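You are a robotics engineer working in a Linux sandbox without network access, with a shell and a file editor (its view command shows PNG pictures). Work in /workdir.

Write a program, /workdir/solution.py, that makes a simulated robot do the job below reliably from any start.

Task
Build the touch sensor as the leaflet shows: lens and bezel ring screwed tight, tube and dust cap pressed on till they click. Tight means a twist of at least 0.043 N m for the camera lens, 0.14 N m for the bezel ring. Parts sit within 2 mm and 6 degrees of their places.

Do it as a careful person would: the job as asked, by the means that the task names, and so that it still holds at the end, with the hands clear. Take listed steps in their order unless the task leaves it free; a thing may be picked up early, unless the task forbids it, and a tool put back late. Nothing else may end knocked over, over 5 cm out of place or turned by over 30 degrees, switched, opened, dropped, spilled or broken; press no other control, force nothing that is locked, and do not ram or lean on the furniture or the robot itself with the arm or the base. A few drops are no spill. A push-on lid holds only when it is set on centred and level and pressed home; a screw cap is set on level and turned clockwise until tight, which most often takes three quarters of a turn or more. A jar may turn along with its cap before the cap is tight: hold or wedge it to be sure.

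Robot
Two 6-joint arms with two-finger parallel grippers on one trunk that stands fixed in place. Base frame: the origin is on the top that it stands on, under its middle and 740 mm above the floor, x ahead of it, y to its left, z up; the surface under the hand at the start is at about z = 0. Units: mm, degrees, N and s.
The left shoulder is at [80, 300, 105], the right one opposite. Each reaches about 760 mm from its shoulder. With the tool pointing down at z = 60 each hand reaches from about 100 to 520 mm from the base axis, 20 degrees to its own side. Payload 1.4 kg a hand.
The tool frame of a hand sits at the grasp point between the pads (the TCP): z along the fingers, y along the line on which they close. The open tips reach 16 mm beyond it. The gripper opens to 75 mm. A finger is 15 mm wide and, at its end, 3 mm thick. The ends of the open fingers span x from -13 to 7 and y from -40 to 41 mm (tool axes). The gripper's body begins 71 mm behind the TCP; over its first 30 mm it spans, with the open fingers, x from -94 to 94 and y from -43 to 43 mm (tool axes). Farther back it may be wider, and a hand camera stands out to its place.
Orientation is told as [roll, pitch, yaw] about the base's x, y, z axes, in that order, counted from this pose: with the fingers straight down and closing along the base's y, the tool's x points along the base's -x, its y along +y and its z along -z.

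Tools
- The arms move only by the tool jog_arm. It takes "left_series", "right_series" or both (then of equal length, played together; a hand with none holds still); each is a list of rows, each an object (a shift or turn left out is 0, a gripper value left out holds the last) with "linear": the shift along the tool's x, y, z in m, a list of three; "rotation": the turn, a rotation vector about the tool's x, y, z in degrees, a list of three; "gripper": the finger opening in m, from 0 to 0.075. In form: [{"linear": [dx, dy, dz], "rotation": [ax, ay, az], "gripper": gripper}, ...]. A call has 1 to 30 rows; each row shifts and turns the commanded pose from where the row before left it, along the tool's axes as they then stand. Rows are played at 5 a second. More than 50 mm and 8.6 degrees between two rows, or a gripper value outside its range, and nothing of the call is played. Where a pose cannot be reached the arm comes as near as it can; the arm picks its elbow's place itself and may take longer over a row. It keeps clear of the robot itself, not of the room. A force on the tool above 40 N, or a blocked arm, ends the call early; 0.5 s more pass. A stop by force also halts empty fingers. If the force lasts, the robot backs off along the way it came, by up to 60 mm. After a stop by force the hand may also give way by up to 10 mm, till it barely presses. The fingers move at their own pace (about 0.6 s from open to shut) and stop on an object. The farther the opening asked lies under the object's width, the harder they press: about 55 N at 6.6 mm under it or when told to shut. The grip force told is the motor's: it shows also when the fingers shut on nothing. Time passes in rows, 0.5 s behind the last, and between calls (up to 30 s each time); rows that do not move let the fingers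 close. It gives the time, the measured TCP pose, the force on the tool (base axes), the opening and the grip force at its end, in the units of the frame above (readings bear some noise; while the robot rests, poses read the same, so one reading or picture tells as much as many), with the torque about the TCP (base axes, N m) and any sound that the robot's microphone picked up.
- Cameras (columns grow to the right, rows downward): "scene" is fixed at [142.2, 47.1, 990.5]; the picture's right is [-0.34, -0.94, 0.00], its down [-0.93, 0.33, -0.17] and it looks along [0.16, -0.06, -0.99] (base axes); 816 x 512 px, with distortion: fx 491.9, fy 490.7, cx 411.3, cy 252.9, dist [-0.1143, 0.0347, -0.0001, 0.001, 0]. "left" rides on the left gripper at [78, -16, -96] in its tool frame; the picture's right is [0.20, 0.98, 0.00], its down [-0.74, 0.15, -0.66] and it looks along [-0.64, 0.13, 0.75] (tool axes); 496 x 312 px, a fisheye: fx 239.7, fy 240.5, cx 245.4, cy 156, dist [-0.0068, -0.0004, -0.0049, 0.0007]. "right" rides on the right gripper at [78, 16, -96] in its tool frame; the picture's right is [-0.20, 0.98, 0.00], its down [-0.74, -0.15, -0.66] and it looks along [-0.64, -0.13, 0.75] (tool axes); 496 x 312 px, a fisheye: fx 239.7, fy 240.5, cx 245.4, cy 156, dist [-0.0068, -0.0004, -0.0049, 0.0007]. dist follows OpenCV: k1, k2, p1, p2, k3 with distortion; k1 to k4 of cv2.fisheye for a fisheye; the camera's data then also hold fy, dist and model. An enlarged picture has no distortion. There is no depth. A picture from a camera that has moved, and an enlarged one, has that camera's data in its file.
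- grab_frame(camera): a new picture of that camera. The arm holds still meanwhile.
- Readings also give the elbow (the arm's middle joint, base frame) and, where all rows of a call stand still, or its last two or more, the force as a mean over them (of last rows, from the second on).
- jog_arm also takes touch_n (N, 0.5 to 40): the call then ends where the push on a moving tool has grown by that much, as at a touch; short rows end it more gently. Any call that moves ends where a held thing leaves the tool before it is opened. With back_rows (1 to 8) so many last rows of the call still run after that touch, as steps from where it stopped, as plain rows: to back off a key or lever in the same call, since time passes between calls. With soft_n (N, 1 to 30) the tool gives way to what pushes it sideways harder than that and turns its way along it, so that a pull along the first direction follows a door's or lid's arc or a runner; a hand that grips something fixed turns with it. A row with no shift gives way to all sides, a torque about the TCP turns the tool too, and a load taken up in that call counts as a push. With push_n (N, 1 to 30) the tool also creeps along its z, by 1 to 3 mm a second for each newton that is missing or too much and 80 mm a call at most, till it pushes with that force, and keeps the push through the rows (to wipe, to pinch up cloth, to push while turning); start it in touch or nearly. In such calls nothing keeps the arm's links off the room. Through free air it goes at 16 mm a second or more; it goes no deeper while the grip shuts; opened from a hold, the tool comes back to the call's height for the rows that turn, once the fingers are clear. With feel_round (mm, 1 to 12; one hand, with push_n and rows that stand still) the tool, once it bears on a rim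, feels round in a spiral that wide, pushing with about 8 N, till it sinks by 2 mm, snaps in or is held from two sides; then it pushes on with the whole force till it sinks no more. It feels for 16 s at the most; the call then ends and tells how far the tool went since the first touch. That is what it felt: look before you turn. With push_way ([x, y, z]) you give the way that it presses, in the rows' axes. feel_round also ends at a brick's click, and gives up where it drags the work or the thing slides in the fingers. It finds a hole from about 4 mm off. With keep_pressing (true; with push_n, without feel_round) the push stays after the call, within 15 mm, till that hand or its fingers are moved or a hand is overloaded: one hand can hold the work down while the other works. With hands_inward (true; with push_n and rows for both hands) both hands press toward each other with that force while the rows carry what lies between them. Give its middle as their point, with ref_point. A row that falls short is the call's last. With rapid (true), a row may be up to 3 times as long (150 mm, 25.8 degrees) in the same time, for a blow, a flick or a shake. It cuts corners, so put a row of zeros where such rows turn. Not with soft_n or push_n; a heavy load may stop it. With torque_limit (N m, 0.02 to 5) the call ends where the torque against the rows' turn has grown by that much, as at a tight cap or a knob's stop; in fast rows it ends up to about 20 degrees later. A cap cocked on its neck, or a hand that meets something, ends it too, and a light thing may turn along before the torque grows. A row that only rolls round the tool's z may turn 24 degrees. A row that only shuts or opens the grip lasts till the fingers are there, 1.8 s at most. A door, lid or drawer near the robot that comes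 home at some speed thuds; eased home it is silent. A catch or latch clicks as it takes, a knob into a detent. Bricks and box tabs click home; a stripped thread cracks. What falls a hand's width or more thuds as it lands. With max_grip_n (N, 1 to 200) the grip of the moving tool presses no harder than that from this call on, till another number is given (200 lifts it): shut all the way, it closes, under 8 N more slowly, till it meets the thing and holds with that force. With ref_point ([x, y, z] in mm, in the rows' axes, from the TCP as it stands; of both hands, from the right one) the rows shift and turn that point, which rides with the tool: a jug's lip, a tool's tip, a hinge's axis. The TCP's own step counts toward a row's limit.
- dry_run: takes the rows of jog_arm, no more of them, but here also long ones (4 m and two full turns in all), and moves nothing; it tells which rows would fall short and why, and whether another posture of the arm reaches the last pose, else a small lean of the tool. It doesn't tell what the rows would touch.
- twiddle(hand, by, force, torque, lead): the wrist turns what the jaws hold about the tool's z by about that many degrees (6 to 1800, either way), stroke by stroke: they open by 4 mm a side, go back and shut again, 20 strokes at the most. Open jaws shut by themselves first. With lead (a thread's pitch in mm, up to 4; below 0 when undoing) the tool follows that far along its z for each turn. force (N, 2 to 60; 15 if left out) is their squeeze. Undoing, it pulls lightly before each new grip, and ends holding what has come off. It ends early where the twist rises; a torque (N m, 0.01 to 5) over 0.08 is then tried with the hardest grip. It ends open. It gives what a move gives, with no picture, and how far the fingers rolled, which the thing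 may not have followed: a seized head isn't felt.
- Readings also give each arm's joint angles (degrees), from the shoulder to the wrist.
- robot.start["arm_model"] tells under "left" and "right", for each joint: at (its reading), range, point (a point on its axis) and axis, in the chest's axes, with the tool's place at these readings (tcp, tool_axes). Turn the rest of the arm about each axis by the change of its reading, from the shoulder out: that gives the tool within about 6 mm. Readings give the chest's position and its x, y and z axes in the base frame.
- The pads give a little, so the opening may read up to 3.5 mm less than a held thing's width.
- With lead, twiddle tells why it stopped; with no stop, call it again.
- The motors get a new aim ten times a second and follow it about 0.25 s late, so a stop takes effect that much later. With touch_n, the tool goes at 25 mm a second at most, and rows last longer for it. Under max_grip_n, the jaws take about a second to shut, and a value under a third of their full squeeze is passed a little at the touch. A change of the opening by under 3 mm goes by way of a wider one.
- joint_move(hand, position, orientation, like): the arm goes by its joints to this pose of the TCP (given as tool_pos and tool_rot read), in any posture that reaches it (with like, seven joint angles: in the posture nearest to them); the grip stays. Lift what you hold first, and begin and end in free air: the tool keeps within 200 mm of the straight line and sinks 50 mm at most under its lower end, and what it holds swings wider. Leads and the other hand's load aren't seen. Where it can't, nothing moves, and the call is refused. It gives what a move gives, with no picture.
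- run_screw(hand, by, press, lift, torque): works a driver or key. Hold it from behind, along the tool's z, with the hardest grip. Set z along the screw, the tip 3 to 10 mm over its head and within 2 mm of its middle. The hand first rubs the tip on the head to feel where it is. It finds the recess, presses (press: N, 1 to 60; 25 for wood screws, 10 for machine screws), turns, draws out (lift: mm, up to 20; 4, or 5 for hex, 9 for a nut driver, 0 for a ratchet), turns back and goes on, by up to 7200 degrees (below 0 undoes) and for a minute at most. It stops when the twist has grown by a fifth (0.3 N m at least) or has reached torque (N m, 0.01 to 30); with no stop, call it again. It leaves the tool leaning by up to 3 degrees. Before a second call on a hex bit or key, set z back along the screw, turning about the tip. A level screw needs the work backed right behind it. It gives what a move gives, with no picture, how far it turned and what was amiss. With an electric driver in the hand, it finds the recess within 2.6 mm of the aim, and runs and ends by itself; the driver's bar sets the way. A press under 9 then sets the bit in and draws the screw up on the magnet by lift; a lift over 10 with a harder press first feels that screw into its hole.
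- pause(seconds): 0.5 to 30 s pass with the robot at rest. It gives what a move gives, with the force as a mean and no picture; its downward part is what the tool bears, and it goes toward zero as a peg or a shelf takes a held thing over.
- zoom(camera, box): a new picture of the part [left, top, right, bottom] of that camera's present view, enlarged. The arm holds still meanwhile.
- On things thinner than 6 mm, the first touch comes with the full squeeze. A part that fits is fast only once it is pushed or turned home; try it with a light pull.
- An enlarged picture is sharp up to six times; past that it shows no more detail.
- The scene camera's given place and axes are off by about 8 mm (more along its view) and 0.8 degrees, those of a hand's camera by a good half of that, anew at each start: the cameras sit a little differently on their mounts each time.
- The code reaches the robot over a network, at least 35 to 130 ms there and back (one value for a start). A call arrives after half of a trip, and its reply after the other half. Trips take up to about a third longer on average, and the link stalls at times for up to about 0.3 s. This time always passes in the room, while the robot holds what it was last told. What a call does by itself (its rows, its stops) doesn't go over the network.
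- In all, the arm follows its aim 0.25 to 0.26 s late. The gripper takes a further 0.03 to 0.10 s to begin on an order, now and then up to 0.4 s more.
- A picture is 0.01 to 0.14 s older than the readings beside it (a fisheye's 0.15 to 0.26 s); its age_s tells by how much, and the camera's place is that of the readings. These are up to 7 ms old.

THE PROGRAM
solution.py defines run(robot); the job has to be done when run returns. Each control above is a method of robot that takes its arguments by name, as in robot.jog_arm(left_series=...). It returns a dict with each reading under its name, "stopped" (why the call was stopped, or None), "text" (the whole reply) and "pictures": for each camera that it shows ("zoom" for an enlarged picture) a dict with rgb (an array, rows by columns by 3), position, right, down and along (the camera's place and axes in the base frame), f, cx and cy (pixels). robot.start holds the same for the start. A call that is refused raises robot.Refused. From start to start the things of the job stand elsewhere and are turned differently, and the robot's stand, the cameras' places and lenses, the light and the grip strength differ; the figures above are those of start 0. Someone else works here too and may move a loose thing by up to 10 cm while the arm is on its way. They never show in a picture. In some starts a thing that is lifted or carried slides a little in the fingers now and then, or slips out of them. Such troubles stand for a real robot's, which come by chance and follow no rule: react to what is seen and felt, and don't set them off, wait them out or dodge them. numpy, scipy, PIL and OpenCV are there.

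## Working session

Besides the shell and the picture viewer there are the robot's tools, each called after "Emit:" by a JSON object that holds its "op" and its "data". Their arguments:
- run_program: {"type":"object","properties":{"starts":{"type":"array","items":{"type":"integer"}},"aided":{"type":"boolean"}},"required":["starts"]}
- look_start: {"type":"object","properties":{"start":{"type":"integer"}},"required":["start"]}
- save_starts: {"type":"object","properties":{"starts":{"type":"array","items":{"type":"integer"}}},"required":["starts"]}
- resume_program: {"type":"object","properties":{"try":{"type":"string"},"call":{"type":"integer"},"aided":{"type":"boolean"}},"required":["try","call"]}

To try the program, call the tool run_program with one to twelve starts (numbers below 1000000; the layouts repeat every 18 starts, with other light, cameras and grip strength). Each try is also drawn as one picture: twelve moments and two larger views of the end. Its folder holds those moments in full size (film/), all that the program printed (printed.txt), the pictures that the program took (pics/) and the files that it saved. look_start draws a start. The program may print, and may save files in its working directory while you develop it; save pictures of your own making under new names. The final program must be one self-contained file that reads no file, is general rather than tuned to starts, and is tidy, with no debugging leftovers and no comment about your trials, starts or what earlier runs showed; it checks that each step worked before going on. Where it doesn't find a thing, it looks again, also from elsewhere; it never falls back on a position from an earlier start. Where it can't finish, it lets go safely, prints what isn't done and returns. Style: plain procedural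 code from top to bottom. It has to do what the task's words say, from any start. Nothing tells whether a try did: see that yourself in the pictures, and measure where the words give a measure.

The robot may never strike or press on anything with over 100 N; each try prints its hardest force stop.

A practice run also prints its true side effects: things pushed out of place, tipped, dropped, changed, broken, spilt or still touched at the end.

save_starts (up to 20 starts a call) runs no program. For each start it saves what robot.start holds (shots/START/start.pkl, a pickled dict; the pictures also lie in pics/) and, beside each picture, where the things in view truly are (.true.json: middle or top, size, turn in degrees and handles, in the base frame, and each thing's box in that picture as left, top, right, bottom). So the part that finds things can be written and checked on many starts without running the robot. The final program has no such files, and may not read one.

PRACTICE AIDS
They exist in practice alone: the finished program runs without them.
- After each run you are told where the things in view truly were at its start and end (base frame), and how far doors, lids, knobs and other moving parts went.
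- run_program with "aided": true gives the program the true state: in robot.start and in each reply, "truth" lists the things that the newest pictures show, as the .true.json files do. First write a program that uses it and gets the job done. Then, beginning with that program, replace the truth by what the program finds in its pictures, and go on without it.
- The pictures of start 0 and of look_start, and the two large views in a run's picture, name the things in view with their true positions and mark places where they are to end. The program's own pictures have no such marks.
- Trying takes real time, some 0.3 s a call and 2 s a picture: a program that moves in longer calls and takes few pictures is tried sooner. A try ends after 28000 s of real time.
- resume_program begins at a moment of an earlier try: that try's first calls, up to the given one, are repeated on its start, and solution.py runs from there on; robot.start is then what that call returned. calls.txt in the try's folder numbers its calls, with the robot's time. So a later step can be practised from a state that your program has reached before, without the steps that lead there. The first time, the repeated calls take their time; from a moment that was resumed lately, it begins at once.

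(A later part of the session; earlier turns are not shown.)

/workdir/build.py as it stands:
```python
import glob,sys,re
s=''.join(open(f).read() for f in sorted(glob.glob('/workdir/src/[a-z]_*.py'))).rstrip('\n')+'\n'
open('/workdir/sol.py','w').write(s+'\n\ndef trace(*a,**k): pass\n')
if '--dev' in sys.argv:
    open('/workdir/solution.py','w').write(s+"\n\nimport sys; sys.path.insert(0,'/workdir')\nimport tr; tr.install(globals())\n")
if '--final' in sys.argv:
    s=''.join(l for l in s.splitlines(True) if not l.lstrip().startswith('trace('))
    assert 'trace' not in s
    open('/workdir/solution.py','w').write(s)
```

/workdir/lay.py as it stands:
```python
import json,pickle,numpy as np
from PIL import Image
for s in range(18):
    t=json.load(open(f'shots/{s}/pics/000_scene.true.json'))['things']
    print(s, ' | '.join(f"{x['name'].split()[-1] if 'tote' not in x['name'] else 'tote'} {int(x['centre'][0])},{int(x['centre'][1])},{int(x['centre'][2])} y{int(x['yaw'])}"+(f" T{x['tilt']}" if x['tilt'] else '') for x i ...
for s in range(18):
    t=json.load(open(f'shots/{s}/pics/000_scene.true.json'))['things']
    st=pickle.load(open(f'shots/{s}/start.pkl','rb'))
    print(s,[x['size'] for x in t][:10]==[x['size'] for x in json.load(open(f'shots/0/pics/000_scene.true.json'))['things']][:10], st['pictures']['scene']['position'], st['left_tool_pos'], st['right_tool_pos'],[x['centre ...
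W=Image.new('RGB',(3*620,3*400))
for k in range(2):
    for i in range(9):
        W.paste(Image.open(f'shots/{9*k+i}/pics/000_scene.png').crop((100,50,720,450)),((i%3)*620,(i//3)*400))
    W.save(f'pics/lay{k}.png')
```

```bash
cd /workdir; cat src/h_handle.py
```

```text
# ---------------------------------------------------------------- picking up and putting down

def reach_at(height):
    """How far from its base an arm can hold its fingers straight down, with the TCP at this height."""
    return 465 - 0.25 * height - 0.0035 * height ** 2


def hover_height(name):
    """The height of a part's underside as it comes over the build."""
    return max([HEIGHT['foot']] + [SEAT[part] + HEIGHT[part] for part in ORDER[:ORDER.index(name)]]) + 16


def can_build(arm, name, spots, margin=0):
    """At which of these places of the foot an arm can put a part on."""
    distance = np.linalg.norm(spots[..., :2] - arm.base[:2], axis=-1)
    return ((distance > 180 + margin) & (distance < reach_at(hover_height(name) + TIPS[name] + 16) + 8 - margin)
            & (np.linalg.norm(spots[..., :2], axis=-1) > 120 + margin))


def twist_at(arm, pose, yaw=0.0):
    """The twist of a hand that stands over a thing, turned from it by yaw."""
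    return wrap(heading(pose[:3, 0]) + yaw - heading(pose[:3, 3] - arm.base))


def opening_for(name):
    return min(75, WIDTH[name] + 22)


def hand_points(opening):
    """Points on the fingers, the gripper's body and its camera, in the tool's frame."""
    fingers = [(x, side * (opening / 2 + y), 16 - back) for back in (0, 10, 20, 32, 46, 61) for side in (1, -1)
               for x in (5, -0.46 * back, -5.5 - 0.92 * back) for y in (0, max(3 + 0.2 * back, 0.45 * back - 5))]
    body = [(x, y, -71) for x in (-94, -47, 0, 47, 94) for y in (-43, 0, 43)]
    return np.array(fingers + body + [(78, 0, -75), (100, 0, -96)])


def obstacles_near(name, spot):
    heights = height_map(name)
    near = (heights > 0) & (distances(spot) < 150)
    return np.c_[PLAN[near], heights[near]].astype(np.float32)


def crowding(name, tool, obstacles):
    """A cost for how near the open hand comes to obstacles."""
    offsets = carry(tool, hand_points(opening_for(name))).astype(np.float32)[:, None] - obstacles
    offsets[..., 2] = np.maximum(offsets[..., 2], 0)
    shortfall = np.maximum(0, 18 - np.sqrt((offsets ** 2).sum(-1).min(1, initial=1e4))) ** 2
    return shortfall.max() / 30 + shortfall.mean() / 8


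def grasp_pose(name, yaw, lean):
    """The tool round a thing, turned from it by yaw and leaning about the line on which the fingers close."""
    pose = bot.places[name]
    pads = upright(carry(pose, (0, 0, TIPS[name] + 4)), heading(pose[:3, 0]) + yaw)
    return pads @ frame(axes=turn([0, -lean, 0]) @ DOWN) @ frame((0, 0, -12))


def goes_straight_on(arm, name, yaw, lean):
    """Whether a part in this grasp can be put on the foot without changing hands or grasps."""
    foot = bot.places['foot']
    fits = name != 'board' or (yaw % 180 == 0 and abs(twist_at(arm, foot, yaw)) < 110)
    return fits and abs(lean) <= 12 and can_build(arm, name, foot[:3, 3])


def grasps(name, arms):
    """All ways to take a thing, as (cost, arm, yaw, lean), the best first."""
    pose = bot.places[name]
    obstacles, options = obstacles_near(name, pose[:3, 3]), []
    for arm in arms:
        distance = apart(pose[:3, 3], arm.base)
        yaws = (0, 90, 180, 270) if name == 'board' else np.arange(-112, 113, 16) - twist_at(arm, pose)
        for yaw in yaws if distance < 560 else ():
            twist = twist_at(arm, pose, yaw)
            for lean in (0, 12, -12, 24, -24) if abs(twist) < 115 else ():
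                cost = (crowding(name, grasp_pose(name, yaw, lean), obstacles) + 0.6 * (twist / 90) ** 2 + abs(lean) / 8
                        + max(0, distance - 400) / 40 + distance / 500 + 0.3 * arm.parked)
                if name != 'foot':
                    cost += 6 * (not goes_straight_on(arm, name, yaw, lean))
                    cost += apart(bot.places['foot'][:3, 3], arm.base) / 200
                cost += 4 * sum(tried is arm and abs(twist - was) < 20 and lean == leant
                                for tried, was, leant in bot.failed_grasps)
                options.append((cost, arm, yaw, lean))
    return sorted(options, key=lambda option: option[0])


def go_over(name, arms):
    """Brings an open hand over a thing, ready for the best grasp that it can get to."""
    for cost, arm, yaw, lean in grasps(name, arms):
        grasp = grasp_pose(name, yaw, lean)
        outward = frame(8 * along(heading(grasp[:3, 3] - arm.base)))
        if not in_reach(arm, outward @ raised(grasp, 5)):
            continue
        make_way_for(arm)
        above = raised(grasp, height_of(name) - TIPS[name] + 45)
        above[2, 3] = max(above[2, 3], safe_heights(arm, [grasp[:3, 3]])[0])
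        path = route(arm, above, [raised(grasp, 25), grasp])
        trace('grasp', name, arm.hand, 'cost', cost, 'twist', twist_at(arm, bot.places[name], yaw), 'lean', lean, path is not None)
        if path:
            if grip_width(arm) < 70:
                set_fingers(arm, 75)
            travel(arm, above, path)
            return arm, yaw, lean
    raise Trouble(f'no hand can get to the {name}')


def note_held(arm, tool, pose):
    """Keeps where a thing sits in the fingers. A round one is counted as having the hand's yaw."""
    arm.held = inverse(tool) @ pose
    if arm.holding not in MARKS:
        arm.held = arm.held @ upright((0, 0, 0), heading(arm.held[1, :3]) - 90)


def measure_held(arm, screens=()):
    name = arm.holding
    view = hand_view(arm, (tool_pose(arm) @ arm.held)[:3, 3], RADIUS[name] + 18 + 0.3 * HEIGHT[name])
    for span in (4, 12):
        pose, agreement = fit([view], shape_of(name), view.tool @ arm.held, span, span, span, view.screens + list(screens))
        trace('held', name, gap_between(view.tool @ arm.held, pose), agreement, keep=(view, shape_of(name), pose))
        if agreement > AGREES:
            note_held(arm, view.tool, pose)
            return view
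    raise Trouble(f'the {name} does not sit well in the fingers')


def pick_up(name, arms):
    """Takes a thing. Gives the arm, and whether it can put the thing straight on the foot."""
    for _ in range(4):
        arm, yaw, lean = go_over(name, arms)
        if locate(arm, name) is None:
            del bot.places[name]
            raise Trouble(f'the {name} is not where it was')
        step = gap_between(tool_pose(arm), grasp_pose(name, yaw, lean))
        if np.hypot(*step[:2]) < 18 and abs(step[5]) < 15:
            break
    bot.failed_grasps.append((arm, twist_at(arm, bot.places[name], yaw), lean))
    if opening_for(name) < 75:
        set_fingers(arm, opening_for(name))
    glide(arm, raised(grasp_pose(name, yaw, lean), height_of(name) - TIPS[name] + 10))
    look_again(arm, name, 8)
    glide(arm, raised(grasp_pose(name, yaw, lean), 2), pace=10)
    pose = look_again(arm, name, 5)
    settle(arm, grasp_pose(name, yaw, lean), (0, 0, 14), sideways=0.9, vertical=1.2, angular=1.2, tries=8)
    set_fingers(arm, 0, squeeze=200)
    trace('closed', name, grip_width(arm))
    if not grips(arm, name):
        raise Trouble(f'the fingers missed the {name}')
    arm.holding = name
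    note_held(arm, tool_pose(arm), pose)
    bot.failed_grasps.pop()
    bot.scene_places[name] = None
    del bot.places[name]
    glide(arm, raised(tool_pose(arm), 32 if name == 'foot' else 20))
    measure_held(arm)
    return arm, name != 'foot' and goes_straight_on(arm, name, yaw, lean)


def let_go(arm):
    name = arm.holding
    relax(arm, 2)
    bot.places[name] = tool_pose(arm) @ arm.held
    arm.holding = None
    set_fingers(arm, opening_for(name))
    glide(arm, raised(tool_pose(arm), height_of(name) - TIPS[name] + 14), pace=10)


def put_down(arm, spot, taker=None):
    """Stands the held thing on the table. The board is turned so that the taker can bring it to the foot."""
    name, options = arm.holding, []
    obstacles = obstacles_near(name, spot)
    for twist in range(-105, 106, 15):
        hand_yaw = heading(inverse(arm.held)[:3, 1]) - 90
        place = upright((*spot[:2], 0), heading(spot[:2] - arm.base[:2]) + twist - hand_yaw)
        tool = place @ inverse(arm.held)
        cost = crowding(name, tool, obstacles) + abs(twist) / 100
        if name == 'board' and taker:
            twists = np.abs([[twist_at(taker, pose, yaw) for pose in (place, bot.places['foot'])] for yaw in (0, 180)])
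            cost += (twists.sum(1) / 100 + np.maximum(0, twists.max(1) - 90) / 2).min()
        options.append((-cost, tool))
    for _, tool in best_few(options, len(options)):
        above = raised(tool, 35 if name == 'foot' else 22)
        path = in_reach(arm, raised(tool, 10)) and route(arm, above, [tool])
        if path:
            travel(arm, above, path)
            for depth in (4, 9, 14):
                glide(arm, raised(tool, -depth), pace=6)
                trace('put down', name, tool_pose(arm)[2, 3] - tool[2, 3])
                if tool_pose(arm)[2, 3] > tool[2, 3] - depth + 3:
                    break
            let_go(arm)
            bot.places[name] = upright((*bot.places[name][:2, 3], 0), heading(bot.places[name][:3, 0]))
            return
    raise Trouble(f'the {name} cannot be put down')


def room_map(without):
    """For each place on the table, how far it is to the nearest obstacle."""
    return cv2.distanceTransform((height_map(without) == 0).astype(np.uint8), cv2.DIST_L2, 5) * 2 * CELL


def awkwardness(arm):
    distance = distances(arm.base)
    return np.maximum(0, distance - 370) / 12 + np.maximum(0, 220 - distance) / 8 + 1e3 * (distance > 440)


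def set_aside(arm):
    """Puts the held thing on a free spot, where the arm that is nearest to the foot can take it."""
    name, foot = arm.holding, bot.places.get('foot')
    taker = None if foot is None else min(bot.arms, key=lambda other: apart(foot[:3, 3], other.base))
    room = room_map(name)
    cost = (np.maximum(0, RADIUS[name] + 45 - room) / 4 + 1e4 * (room < RADIUS[name] + 6) + awkwardness(arm)
            + awkwardness(taker or arm) + distances(tool_pose(arm)[:3, 3]) / 150)
    trace('set aside', name, PLAN[np.unravel_index(cost.argmin(), cost.shape)], cost.min())
    put_down(arm, PLAN[np.unravel_index(cost.argmin(), cost.shape)], taker)


def handovers(spots, margin):
    """The number of parts that would have to change hands, with the foot at these places."""
    count = 0
    for name in ORDER[len(bot.done):]:
        builders = [can_build(arm, name, spots, margin) for arm in bot.arms]
        takers = [name not in bot.places or apart(bot.places[name][:3, 3], arm.base) < 455 for arm in bot.arms]
        direct = (builders[0] & takers[0]) | (builders[1] & takers[1])
        count = count + np.where(direct, 0, np.where(builders[0] | builders[1], 1, 20))
    return count


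def better_foot_spot():
    """A place for the foot that is worth moving it to, and the arm to move it; or None."""
    here = bot.places['foot'][:3, 3]
    arm, room = min(bot.arms, key=lambda other: apart(here, other.base)), room_map('foot')
    cost = (handovers(PLAN, 22) + 3 + distances(here) / 150 + np.maximum(0, 84 - room) / 8
            + 1e3 * (room < 66) + awkwardness(arm))
    best = np.unravel_index(cost.argmin(), cost.shape)
    trace('foot spot', here[:2], handovers(here, 0), PLAN[best], cost[best], room[best])
    return (PLAN[best], arm) if cost[best] < handovers(here, 0) and 'tube' not in bot.done else None


def bring_foot_in_reach():
    move = better_foot_spot()
    if move:
        spot, arm = move
        pick_up('foot', [arm])
        put_down(arm, spot)
```

```bash
cd /workdir; cat src/i_build.py src/j_main.py
```

```text
# ---------------------------------------------------------------- putting a part on

# Heights at which a part is lined up anew, before it goes down over something.
STOPS = dict(tube=(29,), bezel=(88,))
# How the aim is shifted, along and across the camera's view, from try to try.
SHIFTS = ((0, 0), (0, 0), (1.2, 0), (-1.2, 0), (0, 1.2), (0, -1.2))


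def over_foot(arm, height, yaw, shift=(0, 0)):
    """The tool's pose that has the held part on the foot's axis, at this height and yaw."""
    return bot.places['foot'] @ upright((0, 0, height), yaw) @ frame((*shift, 0)) @ inverse(arm.held)


def held_place(arm):
    """Where the held part is in the foot's frame."""
    return (inverse(bot.places['foot']) @ tool_pose(arm) @ arm.held)[:3, 3]


def come_over_foot(arm):
    """Brings the held part over the foot. Gives the yaw at which it is to go on."""
    name = arm.holding
    for _ in range(4):
        search(['foot'])
        foot = bot.places['foot']
        yaws = [0] if name == 'board' else np.array([0, 30, -30, 60, -60, 90, -90]) - twist_at(arm, foot)
        for yaw in yaws:
            above, seated = over_foot(arm, hover_height(name), yaw), over_foot(arm, SEAT[name], yaw)
            path = in_reach(arm, raised(above, 3), seated) and route(arm, above, [seated])
            if path:
                break
        else:
            raise Trouble(f'the {arm.hand} hand cannot put the {name} on')
        travel(arm, above, path)
        if locate(arm, 'foot') is None:
            del bot.places['foot']
        elif np.hypot(*held_place(arm)[:2]) < 15 and abs(gap_between(foot, bot.places['foot'])[5]) < 12:
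            return yaw
    raise Trouble('the foot is not found under the hand')


def gauge(arm):
    """Measures the held part and the foot under it. Tells whether the foot is still there."""
    shape, foot = shape_of('foot'), bot.places['foot']
    close = measure_held(arm, [(shape, foot)])
    wide = view_of(arm, 'foot', foot, 5)
    found, agreement = fit([wide, close], shape, foot, 5, 5, 1.5, wide.screens + held_screen(arm, wide))
    if agreement > AGREES - 0.04:
        bot.places['foot'] = found
    trace('gauge', held_place(arm), gap_between(foot, found), agreement, keep=(wide, shape, found))
    return agreement > AGREES - 0.04


def shoulder_way(arm):
    """How the held part moves with a degree of the shoulder alone."""
    tool, rates = true_chain(arm, joints(arm))
    return rates_at(rates, tool[:3, :3] @ arm.held[:3, 3])[:3, 1]


def line_up(arm, height, yaw, shift, slack):
    """Holds the part so that the shoulder alone will take it to the foot's axis at this height, 4 mm lower."""
    def goal():
        way = shoulder_way(arm)
        return frame(way / way[2] * 4) @ over_foot(arm, height, yaw, shift)

    glide(arm, raised(goal(), 2), pace=8)
    for round_ in range(4):
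        if not gauge(arm):
            return False
        miss = np.hypot(*gap_between(tool_pose(arm) @ arm.held, goal() @ arm.held)[:2])
        if miss > 1.5 * slack or round_ == 0:
            settle(arm, goal(), arm.held[:3, 3], sideways=slack)
        if miss < 2.5 * slack and round_ > 0 or slack > 0.5:
            break
    return True


def sink(arm, height):
    """Lowers the part to a height, or till it bears. The other joints stay stuck, so the part cannot stray."""
    step = 1 / abs(shoulder_way(arm)[2])
    aim = joints(arm) + SAG
    aim[1] += FRICTION[1] + 1.5 * step
    for _ in range(12):
        aim[1] += 1.5 * step
        follow(arm, [aim.copy()])
        if held_place(arm)[2] < height or (aim - SAG - joints(arm))[1] > FRICTION[1] + 4 * step:
            break
    trace('sunk', held_place(arm), _)


def press(arm, yaw, shift, force):
    """Presses the part down, rocking the wrist a little against friction. Gives the height that it comes to."""
    goal = over_foot(arm, held_place(arm)[2], yaw, shift)
    aim = bearing(arm, goal, (goal @ arm.held)[:3, 3], np.array([0, 0, -force]))
    aim[1] += FRICTION[1]
    rocking = [aim + 0.9 * np.r_[0, 0, 0, along(angle)] for angle in range(0, 480, 60)]
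    follow(arm, list(np.linspace(arm.aim, aim, 3)[1:]) + rocking + [aim])
    trace('pressed', force, held_place(arm), bot.reply[arm.hand + '_wrist_force'], bot.reply.get('heard'))
    return held_place(arm)[2]


def slide_home(arm, yaw, shift):
    """Lets a part in as far as it goes without force. Tells whether it went."""
    name = arm.holding
    rest = THREADS[name][0] if name in THREADS else SEAT[name]
    entered = ENTRY[name] - min(3, 0.55 * (ENTRY[name] - rest))
    sink(arm, entered - 0.5)
    if held_place(arm)[2] > entered and all(press(arm, yaw, shift, force) > entered for force in (2, 4)):
        return False
    if held_place(arm)[2] > rest + 3:
        glide(arm, over_foot(arm, rest, yaw), pace=3, rest=0)
    return any(press(arm, yaw, (0, 0), force) < rest + 2 for force in (2, 4, 7))


def snap_home(arm, yaw, shift):
    """Presses a part on till it clicks. Tells whether it did."""
    name, bot.sounds = arm.holding, ''
    sink(arm, ENTRY[name] - 3)
    for force in (3, 6, 10, 14, 18, 22, 26, 30):
        height = press(arm, yaw, shift, force)
        if 'snap' in bot.sounds or 'click' in bot.sounds:
            press(arm, yaw, (0, 0), force)
            return True
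        if force >= 6 and height > ENTRY[name] + 2.5:
            break
    return False


def insert(arm):
    """Puts the held part in its place on the foot and lets go."""
    name, yaw = arm.holding, None
    for shift in SHIFTS:
        if yaw is None:
            yaw = come_over_foot(arm)
            if not all(line_up(arm, height - 4, yaw, (0, 0), 0.7) for height in STOPS.get(name, ())):
                yaw = None
                continue
        regain_step(arm)
        if not line_up(arm, ENTRY[name] - 0.5, yaw, shift, 0.4):
            yaw = None
        elif (snap_home if name in SNAPS else slide_home)(arm, yaw, shift):
            ramp(arm, joints(arm) + SAG, 4 if name in SNAPS else 1)
            let_go(arm)
            return
        else:
            relax(arm, 3)
            glide(arm, raised(tool_pose(arm), ENTRY[name] + 5 - held_place(arm)[2]), pace=4)
    raise Trouble(f'the {name} does not go on')


def inspect(arm, name):
    """Looks at a part that was let go on the build. Gives how high over its seat it stands; None if it is askew."""
    if grip_width(arm) < 70:
        set_fingers(arm, 75)
    foot, stack = bot.places['foot'], shape_of('foot')
    seat = foot @ frame((0, 0, SEAT[name]))
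    wide = hand_view(arm, carry(foot, (0, 0, 0.4 * (SEAT[name] + HEIGHT[name]))), 85)
    found, agreement = fit([wide], stack, foot, 10, 8, 1.5, wide.screens + [(SHAPES[name], seat)], (-8, -4, 0, 4, 8))
    trace('inspect foot', gap_between(foot, found), agreement, keep=(wide, stack, found))
    if agreement < AGREES - 0.04:
        raise Trouble('the foot is no longer where it was seen')
    bot.places['foot'] = foot = found
    close = view_of(arm, name, foot @ frame((0, 0, SEAT[name])), 14)
    starts = [foot @ frame((0, 0, SEAT[name] + rise)) for rise in (0, 2.5, 5, 8)]
    pose, agreement = max((refine([close], SHAPES[name], start, start, [0.2, 0.2, 5, 2, 2, 3], close.screens + [(stack, foot)])
                           for start in starts), key=lambda pair: pair[1])
    bot.places[name], offset = pose, inverse(foot) @ pose
    trace('inspect', name, offset[:3, 3] - (0, 0, SEAT[name]), tilt_of(offset), agreement, keep=(close, SHAPES[name], pose))
    straight = agreement > AGREES - 0.05 and np.hypot(*offset[:2, 3]) < 2.2 and tilt_of(offset) < 5
    return offset[2, 3] - SEAT[name] if straight else None


# ---------------------------------------------------------------- screwing

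def turning_pose(arm, name, twist, rise=0):
    """The tool round a part on the build, along its axis."""
    foot = bot.places['foot']
    return foot @ upright((0, 0, SEAT[name] + TIPS[name] + 17.5 + rise), twist - twist_at(arm, foot)) @ frame(axes=DOWN)


def sweep(arm, name, start, end, rise=0, force=0, step=7.5):
    """The motors' aims that roll the hand about the build's axis, pressing down with a force."""
    poses = [turning_pose(arm, name, twist, rise) for twist in np.linspace(start, end, int(abs(end - start) / step) + 2)]
    path = postures(arm, poses)
    loads = [rates_at(true_chain(arm, q)[1], np.zeros(3))[2] * -force for q in path]
    return with_lead(joints(arm), path) + np.degrees(loads) / 1000 / STIFFNESS


def stroke_ends(arm, name):
    """The twists between which the hand can roll round a part."""
    for ends in ((100, -100), (60, -100), (100, -60), (60, -60), (20, -80), (80, -20), (30, -30)):
        now = stance(arm, tool_pose(arm))[3]
        if (in_reach(arm, *[turning_pose(arm, name, twist, 4) for twist in (*ends, 0)])
                and passable(arm, np.r_[sweep(arm, name, now, ends[0]), sweep(arm, name, *ends)])):
            return ends
    raise Trouble(f'there is no room to turn the {name}')


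def foot_turn(arm, name):
    """Looks at the foot past the open fingers. Gives by how much it has turned since the last look."""
    before, view = bot.places['foot'], view_of(arm, 'foot', bot.places['foot'], 10)
    view.screens.append((SHAPES[name], before @ frame((0, 0, SEAT[name] + 2))))
    pose = recognise(view, 'foot', before, 8, 5, 1.5, 20)
    if pose is None:
        raise Trouble('the foot is no longer where it was seen')
    bot.places['foot'] = pose
    return wrap(heading(pose[:3, 0]) - heading(before[:3, 0]))


def screw(arm, name):
    """Turns a part clockwise, stroke by stroke, till it is tight."""
    first, last = stroke_ends(arm, name)
    clear = HEIGHT[name] - TIPS[name] + 12
    follow(arm, sweep(arm, name, stance(arm, tool_pose(arm))[3], first, clear), rest=2)
    foot_turn(arm, name)
    set_fingers(arm, opening_for(name))
    glide(arm, turning_pose(arm, name, first), pace=10)
    foot_turn(arm, name)
    resisted = False
    for stroke in range(int(2400 / (first - last))):
        settle(arm, turning_pose(arm, name, first), (0, 0, 12), sideways=1.2, vertical=1.5, angular=1.2, tries=5)
        set_fingers(arm, 0, squeeze=200 if resisted or name == 'bezel' else 20)
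        trace('stroke', stroke, grip_width(arm), bot.reply[arm.hand + '_gripper_force'])
        if not grips(arm, name):
            raise Trouble(f'the fingers missed the {name}')
        if resisted:
            for k in range(10):
                play(arm, sweep(arm, name, first - 2 * k, first - 2 * k - 2, force=2 if name == 'lens' or k < 5 else 10)[1:], rest=1)
                trace('test', k, bot.reply[arm.hand + '_torque'], arm.aim - joints(arm), stance(arm, tool_pose(arm))[3], bot.reply.get('heard'))
            relax(arm, 2)
        else:
            stopped = not play(arm, sweep(arm, name, first, last, force=2), torque_limit=THREADS[name][1])
            trace('turned', stance(arm, tool_pose(arm))[3], bot.reply[arm.hand + '_torque'], bot.reply['stopped'], bot.reply.get('heard'))
        set_fingers(arm, opening_for(name), squeeze=200)
        regain_step(arm)
        follow(arm, sweep(arm, name, stance(arm, tool_pose(arm))[3], first), rest=2)
        turned = foot_turn(arm, name)
        trace('foot turned', turned)
        if resisted and turned < -2:
            break
        resisted = not resisted and (stopped or turned < -3)
    glide(arm, turning_pose(arm, name, first, clear), pace=10)


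# ---------------------------------------------------------------- the job

def free_hands():
    """After a mishap: stands a held thing on the table, or opens the fingers and lifts them clear."""
    for arm in bot.arms:
        if arm.holding and grips(arm, arm.holding):
            set_aside(arm)
        elif not arm.parked:
            arm.holding = None
            relax(arm)
            if grip_width(arm) < 70:
                set_fingers(arm, min(75, grip_width(arm) + 14), squeeze=200)
            here = tool_pose(arm)
            glide(arm, raised(here, max(0, safe_heights(arm, [here[:3, 3]])[0] - here[2, 3])), pace=12)


def add_part(name):
    """Brings one part from wherever it lies to its place. Tells whether it is there, or was only handed on."""
    search(['foot', name])
    bring_foot_in_reach()
    arm, straight_on = pick_up(name, bot.arms)
    if not straight_on:
        set_aside(arm)
        return False
    insert(arm)
    rise = inspect(arm, name)
    if name in THREADS and rise is not None:
        screw(arm, name)
        rise = inspect(arm, name)
    if rise is None or rise > 1.8:
        raise Trouble(f'the {name} is not in its place')
    return True


def get_ready():
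    scan_scene(bot.robot.start['pictures']['scene'], [])
    for arm in bot.arms:
        regain_step(arm)
        follow(arm, with_lead(joints(arm), route(arm, pose_at(arm, 210, 0, 125))), rest=2)
        find_mount(arm)
    search(['foot'] + ORDER)


def run(robot):
    bot.robot, bot.reply, bot.sounds = robot, robot.start, ''
    bot.arms = [new_arm(hand, robot.start) for hand in HANDS]
    bot.places, bot.scene_places, bot.done = {}, {}, []
    bot.mat = np.zeros(PLAN.shape[:2], bool)
    try:
        get_ready()
    except Trouble as trouble:
        print(trouble)
    for name in ORDER:
        bot.failed_grasps, mishap = [], False
        trace('=====', name, part=name)
        for _ in range(8):
            try:
                if mishap:
                    free_hands()
                mishap = False
                if add_part(name):
                    bot.done.append(name)
                    del bot.places[name]
                    break
            except (Trouble, robot.Refused) as trouble:
                print(f'{name}: {trouble}')
                mishap = True
        else:
            break
    try:
        free_hands()
        make_way_for()
    except (Trouble, robot.Refused) as trouble:
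        print(trouble)
    left = ORDER[len(bot.done):]
    print('Not done: ' + ', '.join(left) if left else 'The touch sensor is built.')
```

```bash
cd /workdir; cat > undef.py <<'EOF'
import sys,dis,builtins,types
import sol
G=vars(sol);used=set()
def walk(co,name):
    for i in dis.get_instructions(co):
        if i.opname in('LOAD_GLOBAL','LOAD_NAME'):
            used.add(i.argval)
            if i.argval not in G and not hasattr(builtins,i.argval): print('undefined',i.argval,'in',name)
    for c in co.co_consts:
        if isinstance(c,types.CodeType): walk(c,name+'.'+c.co_name)
walk(compile(open('sol.py').read(),'sol','exec'),'')
print('unused',[k for k in G if k not in used and not k.startswith('__')])
EOF
python3 build.py --dev; python3 undef.py; cat dv.py | head -60; cat mont.py; python3 lay.py | head -60; nproc; free -m
```

```text
unused ['run']
"""development helpers round sol.py"""
import sys,pickle,time,os
sys.path.insert(0,'/workdir')
import sol
from sol import *
from dev import Rec,load
from mont import mont
np.set_printoptions(precision=2,suppress=True,linewidth=190)
cv2.setNumThreads(1)
TN={'foot':'sensor foot','board':'camera board','ring':'light ring','disc':'acrylic disc','dome':'gel dome','lens':'camera lens','tube':'sensor tube','bezel':'bezel ring','cap':'dust cap','holder':'lens holder'}
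def startno(): return int(os.getcwd().split('start')[-1])
def truth(name,r=None):
    for t in (r or bot.reply).get('truth',()):
        if t['name']==TN[name]: return t
def true_pose(name,r=None):
    t=truth(name,r);return upright((*t['centre'][:2],t['foot_top_z'][0]),t['yaw'])
def draw(view,items,scale=1,gamma=.6):
    im=cv2.resize((255*(view.rgb/255.)**gamma).astype(np.uint8),None,fx=scale,fy=scale,interpolation=cv2.INTER_CUBIC)
    for k,(shape,pose,screens) in enumerate(items):
        P,T=visible_edges(view,shape,pose,screens)
        for u in (project(view,carry(pose,P))+.5)*scale-.5:
            cv2.circle(im,tuple(int(round(x*16)) for x in np.clip(u,-1e4,1e4)),int(10+3*scale),((255,0,255),(255,255,0),(0,255,0))[k%3],-1,cv2.LINE_AA,4)
    return im
def slim(view): return {k:v for k,v in vars(view).items() if k not in('sharp','soft')}
def fat(d):
    v=SimpleNamespace(**d);v.sharp=edge_field(v.rgb,1.0);v.soft=edge_field(v.rgb,3.0);return v
def keep(tag,view,**k):
    with open('views.pkl','ab') as f: pickle.dump(dict(tag=tag,view=slim(view),t=bot.reply['t'],truth=bot.reply.get('truth'),**k),f)
def loadall(fn):
    out=[]
    with open(fn,'rb') as f:
        while True:
            try: out.append(pickle.load(f))
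            except EOFError: return out
def notes(r=None):
    r=r or bot.reply
    return [l for l in r['text'].split('\n') if not l.startswith(('left_','right_','chest','t:'))]
def show(arm,tag=''):
    r=bot.reply;h=arm.hand
    print(tag,r['t'],tool_pose(arm)[:3,3],'F',r[h+'_wrist_force'],'T',r[h+'_torque'],'w',r[h+'_grip_width'],r[h+'_gripper_force'],notes(),flush=True)
class Light(Rec):
    def __getattr__(s,n):
        def call(**k):
            r=getattr(s.r,n)(**k)
            pickle.dump((n,k,{a:b for a,b in r.items() if a!='pictures'},{h:bot.arms[h].aim.copy() for h in getattr(bot,'arms',{})}),s.f); s.f.flush()
            return r
        return call
def begin(robot):
    bot.robot=Light(robot);bot.reply=robot.start
    bot.arms={h:new_arm(h,robot.start) for h in HANDS}
def hop(arm,goal,z=125):
    """crude transit for experiments"""
    regain_step(arm)
    q0=joints(arm);a=true_chain(arm,q0)[0];path=[]
    def polar(T): 
        d=T[:3,3]-arm.base;az=heading(d);return np.array([np.hypot(*d[:2]),az,T[2,3],wrap(heading(T[:3,1])-90-az)])
    A,B=polar(a),polar(goal);A1=A.copy();B1=B.copy();A1[2]=max(z,A[2]);B1[2]=max(z,B[2])
    for P,Q in((A,A1),(A1,B1),(B1,B)):
        n=int(1.5*max(abs(P[0]-Q[0])/35,abs(P[1]-Q[1])/6,abs(P[2]-Q[2])/30,abs(P[3]-Q[3]+P[1]-Q[1])/8,abs(P[3]-Q[3])/8))+1
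        for s in eased(n):
import sys
from PIL import Image, ImageDraw
def mont(files,out,cols=3,scale=1.0,labels=None):
    ims=[Image.open(f).convert('RGB') if isinstance(f,str) else Image.fromarray(f) for f in files]
    ims=[i.resize((int(i.width*scale),int(i.height*scale)),Image.LANCZOS) if scale!=1 else i for i in ims]
    w=max(i.width for i in ims);h=max(i.height for i in ims)
    rows=(len(ims)+cols-1)//cols
    W=Image.new('RGB',(w*min(cols,len(ims)),h*rows))
    d=ImageDraw.Draw(W)
    for k,i in enumerate(ims):
        W.paste(i,((k%cols)*w,(k//cols)*h))
        lab=labels[k] if labels else (files[k].split('/')[-1][:-4] if isinstance(files[k],str) else str(k))
        d.text(((k%cols)*w+3,(k//cols)*h+3),lab,fill=(255,255,0))
    W.save(out)
if __name__=='__main__':
    mont(sys.argv[3:],'/workdir/pics/m.png',int(sys.argv[1]),float(sys.argv[2]))
0 foot 358,-3,15 y-7 | board 309,174,8 y-80 | ring 304,269,7 y170 | disc 236,30,7 y119 | dome 285,-178,11 y111 | lens 112,124,10 y-34 | tube 372,90,24 y102 | ring 463,-118,17 y176 | cap 256,-365,11 y76 | holder 255,205,6 y-90 | leaflet 634,-14,133 y-85
1 foot 164,-70,15 y-134 | board 303,352,8 y-121 | ring 309,225,7 y-128 | disc 306,-8,7 y-71 | dome 250,-306,11 y85 | lens 305,415,10 y-16 | tube 278,120,24 y-171 | ring 393,95,17 y-177 | cap 313,-110,11 y97 | holder 205,255,6 y-90 | leaflet 571,17,133 y-85
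2 foot 279,-73,15 y133 | board 355,224,8 y32 | ring 80,119,7 y-59 | disc 332,125,7 y-43 | dome 242,-243,11 y-15 | lens 271,155,10 y154 | tube 152,-138,24 y105 | ring 197,68,17 y-1 | cap 231,-431,11 y1 | holder 205,155,6 y-90 | leaflet 522,-32,133 y-91
3 foot 297,-57,15 y21 | board 425,-80,8 y150 | ring 135,193,7 y51 | disc 392,-200,7 y100 | dome 416,5,11 y56 | lens 309,305,10 y172 | tube 169,10,24 y52 | ring 368,111,17 y-21 | cap 148,-188,11 y41 | holder 255,205,6 y-90 | leaflet 588,17,133 y-87
4 foot 137,86,15 y-1 | board 370,286,8 y-138 | ring 216,207,7 y-104 | disc 136,-52,7 y-54 | dome 252,-281,11 y-136 | lens 221,124,10 y94 | tube 322,194,24 y30 | ring 281,-37,17 y-134 | cap 338,-188,11 y141 | holder 255,305,6 y-90 | leaflet 612,88,133 y-86
5 foot 423,-143,15 y-8 | board 201,247,8 y125 | ring 419,41,7 y89 | disc 314,-307,7 y48 | dome 129,-6,11 y-73 | lens 287,23,10 y87 | tube 221,120,24 y71 | ring 94,-110,17 y99 | cap 297,-172,11 y-8 | holder 255,205,6 y-90 | leaflet 654,-36,133 y-92
6 foot 228,28,15 y104 | board 268,204,8 y98 | ring 159,183,7 y59 | disc 327,133,7 y-17 | dome 433,-25,11 y-92 | lens 377,291,10 y-94 | tube 340,48,24 y-104 | ring 299,-164,17 y-103 | cap 287,-261,11 y-16 | holder 255,305,6 y-90 | leaflet 601,39,133 y-95
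7 foot 228,92,15 y178 | board 208,-312,8 y-152 | ring 235,-179,7 y-20 | disc 328,16,7 y-91 | dome 65,164,11 y-4 | lens 94,95,10 y-33 | tube 8,-99,24 y69 | ring -39,198,17 y-19 | cap 284,196,11 y-131 | holder 145,-105,6 y90
8 foot 159,16,15 y-4 | board 213,-154,8 y-108 | ring 354,266,7 y75 | disc 269,-91,7 y32 | dome 287,-346,11 y-78 | lens 294,34,10 y-107 | tube 145,239,24 y-74 | ring 373,11,17 y100 | cap 332,-254,11 y-173 | holder 255,205,6 y-90 | leaflet 593,-12,133 y-99
9 foot 297,49,15 y74 | board 138,195,8 y-19 | ring 342,179,7 y-158 | disc 189,-228,7 y-132 | dome 194,-146,11 y141 | lens 198,115,10 y10 | tube 409,-7,24 y-62 | ring 338,-196,17 y157 | cap 328,-100,11 y-163 | holder 255,205,6 y-90 | leaflet 619,-30,133 y-92
10 foot 209,67,15 y-171 | board 436,-53,8 y-37 | ring 346,412,7 y71 | disc 290,245,7 y112 | dome 149,-66,11 y-82 | lens 315,156,10 y40 | tube 382,66,24 y-150 | ring 198,-172,17 y-163 | cap 282,-51,11 y-55 | holder 255,305,6 y-90 | leaflet 587,42,133 y-95
11 foot 428,105,15 y125 | board 152,147,8 y162 | ring 392,316,7 y146 | disc 176,69,7 y21 | dome 196,-85,11 y89 | lens 252,486,10 y60 | tube 260,155,24 y92 | ring 431,-136,17 y-69 | cap 220,-204,11 y66 | holder 255,305,6 y-90 | leaflet 611,52,133 y-89
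12 foot 124,81,15 y42 | board 419,-112,8 y166 | ring 380,112,7 y-52 | disc 342,-208,7 y57 | dome 252,-220,11 y-44 | lens 309,179,10 y31 | tube 252,70,24 y-166 | ring 150,-57,17 y121 | cap 267,-30,11 y166 | holder 255,205,6 y-90 | leaflet 589,-73,133 y-83
13 foot 379,-6,15 y-36 | board 330,162,8 y-107 | ring 117,128,7 y119 | disc 254,-279,7 y69 | dome 255,-32,11 y12 | lens 172,-192,10 y108 | tube 400,155,24 y85 | ring 379,-175,17 y-48 | cap 368,-285,11 y-48 | holder 255,105,6 y-90 | leaflet 594,-27,133 y-95
14 foot 420,18,15 y-176 | board 319,11,8 y-111 | ring 272,356,7 y22 | disc 132,-97,7 y148 | dome 297,-147,11 y-124 | lens 261,25,10 y115 | tube 171,52,24 y-113 | ring 204,-304,17 y104 | cap 319,-66,11 y-86 | holder 255,205,6 y-90 | leaflet 633,7,133 y-95
15 foot 306,-64,15 y-100 | board 164,-125,8 y-96 | ring 443,-13,7 y-179 | disc 356,77,7 y51 | dome 309,-194,11 y100 | lens 228,251,10 y106 | tube 126,25,24 y72 | ring 409,-194,17 y-43 | cap 203,-248,11 y72 | holder 255,105,6 y-90 | leaflet 651,-93,133 y-93
16 foot 268,55,15 y12 | board 131,354,8 y26 | ring 382,351,7 y50 | disc 158,112,7 y-51 | dome 156,-36,11 y86 | lens 188,329,10 y-112 | tube 293,215,24 y67 | ring 230,-74,17 y176 | cap 187,-194,11 y137 | holder 255,305,6 y-90 | leaflet 563,128,133 y-94
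17 foot 236,-153,15 y-80 | ring 170,224,7 y-169 | disc 282,-307,7 y-57 | dome 158,-425,11 y-168 | lens 160,-2,10 y-153 | tube 23,-154,24 y-162 | ring 289,-457,17 y50 | cap 361,-73,11 y42 | leaflet 592,-233,133 y-89 | holder 205,55,6 y-90
0 True [142.2  47.1 990.5] [398.2, 294.1, 120.1] [398.3, -295.1, 125.1] [[560.0, 460.0, 38.0], [560.0, -460.0, 38.0]]
1 False [ -28.4 -134.9 1006.9] [397.3, 294.2, 122.1] [395.5, -294.4, 126.5] [[510.0, -410.0, 38.0], [510.0, 510.0, 38.0]]
2 False [-158.   371.3  915.2] [398.2, 293.5, 116.9] [397.1, -294.4, 125.0] [[510.0, 410.0, 38.0], [510.0, -510.0, 38.0]]
3 True [ 115.  -115.5  981.1] [397.6, 293.9, 117.9] [397.6, -293.7, 125.2] [[560.0, 460.0, 38.0], [560.0, -460.0, 38.0]]
4 True [-124.1  -46.6  954.6] [397.5, 293.8, 117.3] [398.0, -293.6, 125.4] [[560.0, -360.0, 38.0], [560.0, 560.0, 38.0]]
5 True [ 134.6  -28.5 1010.6] [397.4, 293.9, 117.7] [397.7, -294.0, 125.2] [[560.0, 460.0, 38.0], [560.0, -460.0, 38.0]]
6 True [-40.  -50.3 966.6] [397.4, 294.0, 116.8] [398.6, -294.6, 124.3] [[560.0, -360.0, 38.0], [560.0, 560.0, 38.0]]
7 True [ 390.7 -106.5 1046.3] [396.9, 293.8, 117.9] [397.5, -294.5, 125.6] []
8 True [-106.5   90.9 1000.3] [397.6, 294.0, 117.2] [397.4, -293.6, 125.5] [[560.0, 460.0, 38.0], [560.0, -460.0, 38.0]]
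9 True [  54.3 -113.5  953.1] [397.2, 293.7, 111.9] [397.8, -293.5, 124.3] [[560.0, 460.0, 38.0], [560.0, -460.0, 38.0]]
10 True [  89.3   84.3 1037.7] [397.7, 293.1, 116.9] [397.6, -294.2, 124.8] [[560.0, -360.0, 38.0], [560.0, 560.0, 38.0]]
11 True [ -68.7   62.4 1369.9] [396.5, 294.5, 122.6] [397.9, -294.7, 124.5] [[560.0, -360.0, 38.0], [560.0, 560.0, 38.0]]
12 True [  41.    17.9 1026.1] [397.2, 293.9, 117.2] [398.1, -293.7, 124.6] [[560.0, 460.0, 38.0], [560.0, -460.0, 38.0]]
13 False [  2.6 236.6 976.6] [398.5, 294.7, 116.6] [398.1, -294.3, 124.3] [[560.0, 360.0, 38.0], [560.0, -560.0, 38.0]]
14 True [  21.8 -129.9 1001. ] [396.8, 294.7, 118.1] [397.9, -294.4, 125.0] [[560.0, 460.0, 38.0], [560.0, -460.0, 38.0]]
15 False [-116.8   13.6 1349.4] [397.1, 294.8, 121.2] [396.8, -294.2, 126.5] [[560.0, 360.0, 38.0], [560.0, -560.0, 38.0]]
16 True [-157.5 -498.8  735.8] [397.5, 293.6, 116.6] [397.6, -294.0, 124.7] [[560.0, -360.0, 38.0], [560.0, 560.0, 38.0]]
17 False [-140.1 -487.6 1360.1] [397.8, 294.0, 118.5] [398.1, -295.1, 125.1] [[510.0, 310.0, 38.0], [510.0, -610.0, 38.0]]
2
               total        used        free      shared  buff/cache   available
Mem:            3987         320        3625          13         262        3666
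Swap:              0           0           0
```

Emit:
{"op": "run_program", "data": {"starts": [12,6,4], "aided": true}}

```text
start 12: the program ran to its end; ended at 1525 s after 1641 calls; force stops 0; side effects: none; picture: runs/015_start12/film.png
truly, at the start (base frame, mm): sensor foot middle [124.0, 81.0, 15.0], turned 42.0 degrees; camera board middle [419.0, -112.0, 8.0], turned 166.0 degrees; light ring middle [380.0, 112.0, 7.0], turned -52.0 degrees; acrylic disc middle [342.0, -208.0, 7.0], turned 57.0 degrees; gel dome middle [252.0, -220.0, 11.0], turned -44.0 degrees; camera lens middle [309.0, 179.0, 10.0], turned 31.0 degrees; sensor tube middle [252.0, 70.0, 24.0], turned -166.0 degrees; bezel ring middle [150.0, -57.0, 17.0], turned 121.0 degrees; dust cap middle [267.0, -30.0, 11.0], turned 166.0 degrees; lens holder middle [255.0, 205.0, 6.0], turned -90.0 degrees; first sensor tote middle [560.0, 460.0, 38.0], turned -90.0 degrees; second sensor tote middle [560.0, -460.0, 38.0], turned -90.0 degrees; leaflet middle [589.0, -73.0, 133.0], turned -83.0 degrees
truly, at the end (base frame, mm): sensor foot middle [124.0, 81.0, 15.0], turned 42.0 degrees; camera board middle [277.0, 297.0, 8.0], turned 180.0 degrees; light ring middle [380.0, 112.0, 7.0], turned -52.0 degrees; acrylic disc middle [342.0, -208.0, 7.0], turned 57.0 degrees; gel dome middle [252.0, -220.0, 11.0], turned -44.0 degrees; camera lens middle [309.0, 179.0, 10.0], turned 31.0 degrees; sensor tube middle [252.0, 70.0, 24.0], turned -166.0 degrees; bezel ring middle [150.0, -57.0, 17.0], turned 121.0 degrees; dust cap middle [267.0, -30.0, 11.0], turned 166.0 degrees; lens holder middle [255.0, 205.0, 6.0], turned -90.0 degrees; first sensor tote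 middle [560.0, 460.0, 38.0], turned -90.0 degrees; second sensor tote middle [560.0, -460.0, 38.0], turned -90.0 degrees
374 board: the board does not go on
616 board: the board does not go on
1024 board: the board does not go on
1056 board: the fingers missed the board
1078 board: the fingers missed the board
1101 board: the fingers missed the board
1506 board: the board does not go on
1525 Not done: board, lens, tube, ring, disc, dome, bezel, cap

start 6: the program ran to its end; ended at 1696 s after 1390 calls; force stops 0; side effects: none; picture: runs/015_start6/film.png
truly, at the start (base frame, mm): sensor foot middle [228.0, 28.0, 15.0], turned 104.0 degrees; camera board middle [268.0, 204.0, 8.0], turned 98.0 degrees; light ring middle [159.0, 183.0, 7.0], turned 59.0 degrees; acrylic disc middle [327.0, 133.0, 7.0], turned -17.0 degrees; gel dome middle [433.0, -25.0, 11.0], turned -92.0 degrees; camera lens middle [377.0, 291.0, 10.0], turned -94.0 degrees; sensor tube middle [340.0, 48.0, 24.0], turned -104.0 degrees; bezel ring middle [299.0, -164.0, 17.0], turned -103.0 degrees; dust cap middle [287.0, -261.0, 11.0], turned -16.0 degrees; lens holder middle [255.0, 305.0, 6.0], turned -90.0 degrees; second sensor tote middle [560.0, -360.0, 38.0], turned -90.0 degrees; leaflet middle [601.0, 39.0, 133.0], turned -95.0 degrees; first sensor tote middle [560.0, 560.0, 38.0], turned -90.0 degrees
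truly, at the end (base frame, mm): sensor foot middle [198.0, 13.0, 15.0], turned -59.0 degrees; gel dome middle [199.0, 13.0, 83.0], turned 106.0 degrees; sensor tube middle [198.0, 13.0, 36.0], turned 90.0 degrees; bezel ring middle [198.0, 13.0, 70.0], turned 140.0 degrees; dust cap middle [287.0, -261.0, 11.0], turned -16.0 degrees; lens holder middle [255.0, 305.0, 6.0], turned -90.0 degrees; first sensor tote middle [560.0, 560.0, 38.0], turned -90.0 degrees; grease tin middle [255.0, -945.0, 18.0], turned -80.0 degrees; second sensor tote middle [560.0, -360.0, 38.0], turned -90.0 degrees
1026 bezel: the foot is no longer where it was seen
1039 bezel: the bezel is not where it was
1150 bezel: not found: bezel
1256 bezel: not found: bezel
1364 bezel: not found: bezel
1471 bezel: not found: bezel
1579 bezel: not found: bezel
1690 bezel: not found: bezel
1696 Not done: bezel, cap

start 4: the program ran to its end; ended at 1566 s after 1140 calls; force stops 0; side effects: none; picture: runs/015_start4/film.png
truly, at the start (base frame, mm): sensor foot middle [137.0, 86.0, 15.0], turned -1.0 degrees; camera board middle [370.0, 286.0, 8.0], turned -138.0 degrees; light ring middle [216.0, 207.0, 7.0], turned -104.0 degrees; acrylic disc middle [136.0, -52.0, 7.0], turned -54.0 degrees; gel dome middle [252.0, -281.0, 11.0], turned -136.0 degrees; camera lens middle [221.0, 124.0, 10.0], turned 94.0 degrees; sensor tube middle [322.0, 194.0, 24.0], turned 30.0 degrees; bezel ring middle [281.0, -37.0, 17.0], turned -134.0 degrees; dust cap middle [338.0, -188.0, 11.0], turned 141.0 degrees; lens holder middle [255.0, 305.0, 6.0], turned -90.0 degrees; second sensor tote middle [560.0, -360.0, 38.0], turned -90.0 degrees; leaflet middle [612.0, 88.0, 133.0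], turned -86.0 degrees; first sensor tote middle [560.0, 560.0, 38.0], turned -90.0 degrees
truly, at the end (base frame, mm): sensor foot middle [128.0, 118.0, 15.0], turned -52.0 degrees; gel dome middle [128.0, 117.0, 83.0], turned -46.0 degrees; sensor tube middle [128.0, 118.0, 36.0], turned -58.0 degrees; bezel ring middle [128.0, 118.0, 73.0], turned -96.0 degrees; dust cap middle [338.0, -188.0, 11.0], turned 141.0 degrees; lens holder middle [255.0, 305.0, 6.0], turned -90.0 degrees; first sensor tote middle [560.0, 560.0, 38.0], turned -90.0 degrees; grease tin middle [255.0, -945.0, 18.0], turned -80.0 degrees
46 board: the board is no longer where it was seen
885 bezel: the foot is no longer where it was seen
896 bezel: the bezel is not where it was
1012 bezel: not found: bezel
1122 bezel: not found: bezel
1231 bezel: not found: bezel
1339 bezel: not found: bezel
1449 bezel: not found: bezel
1559 bezel: not found: bezel
1565 Not done: bezel, cap
```

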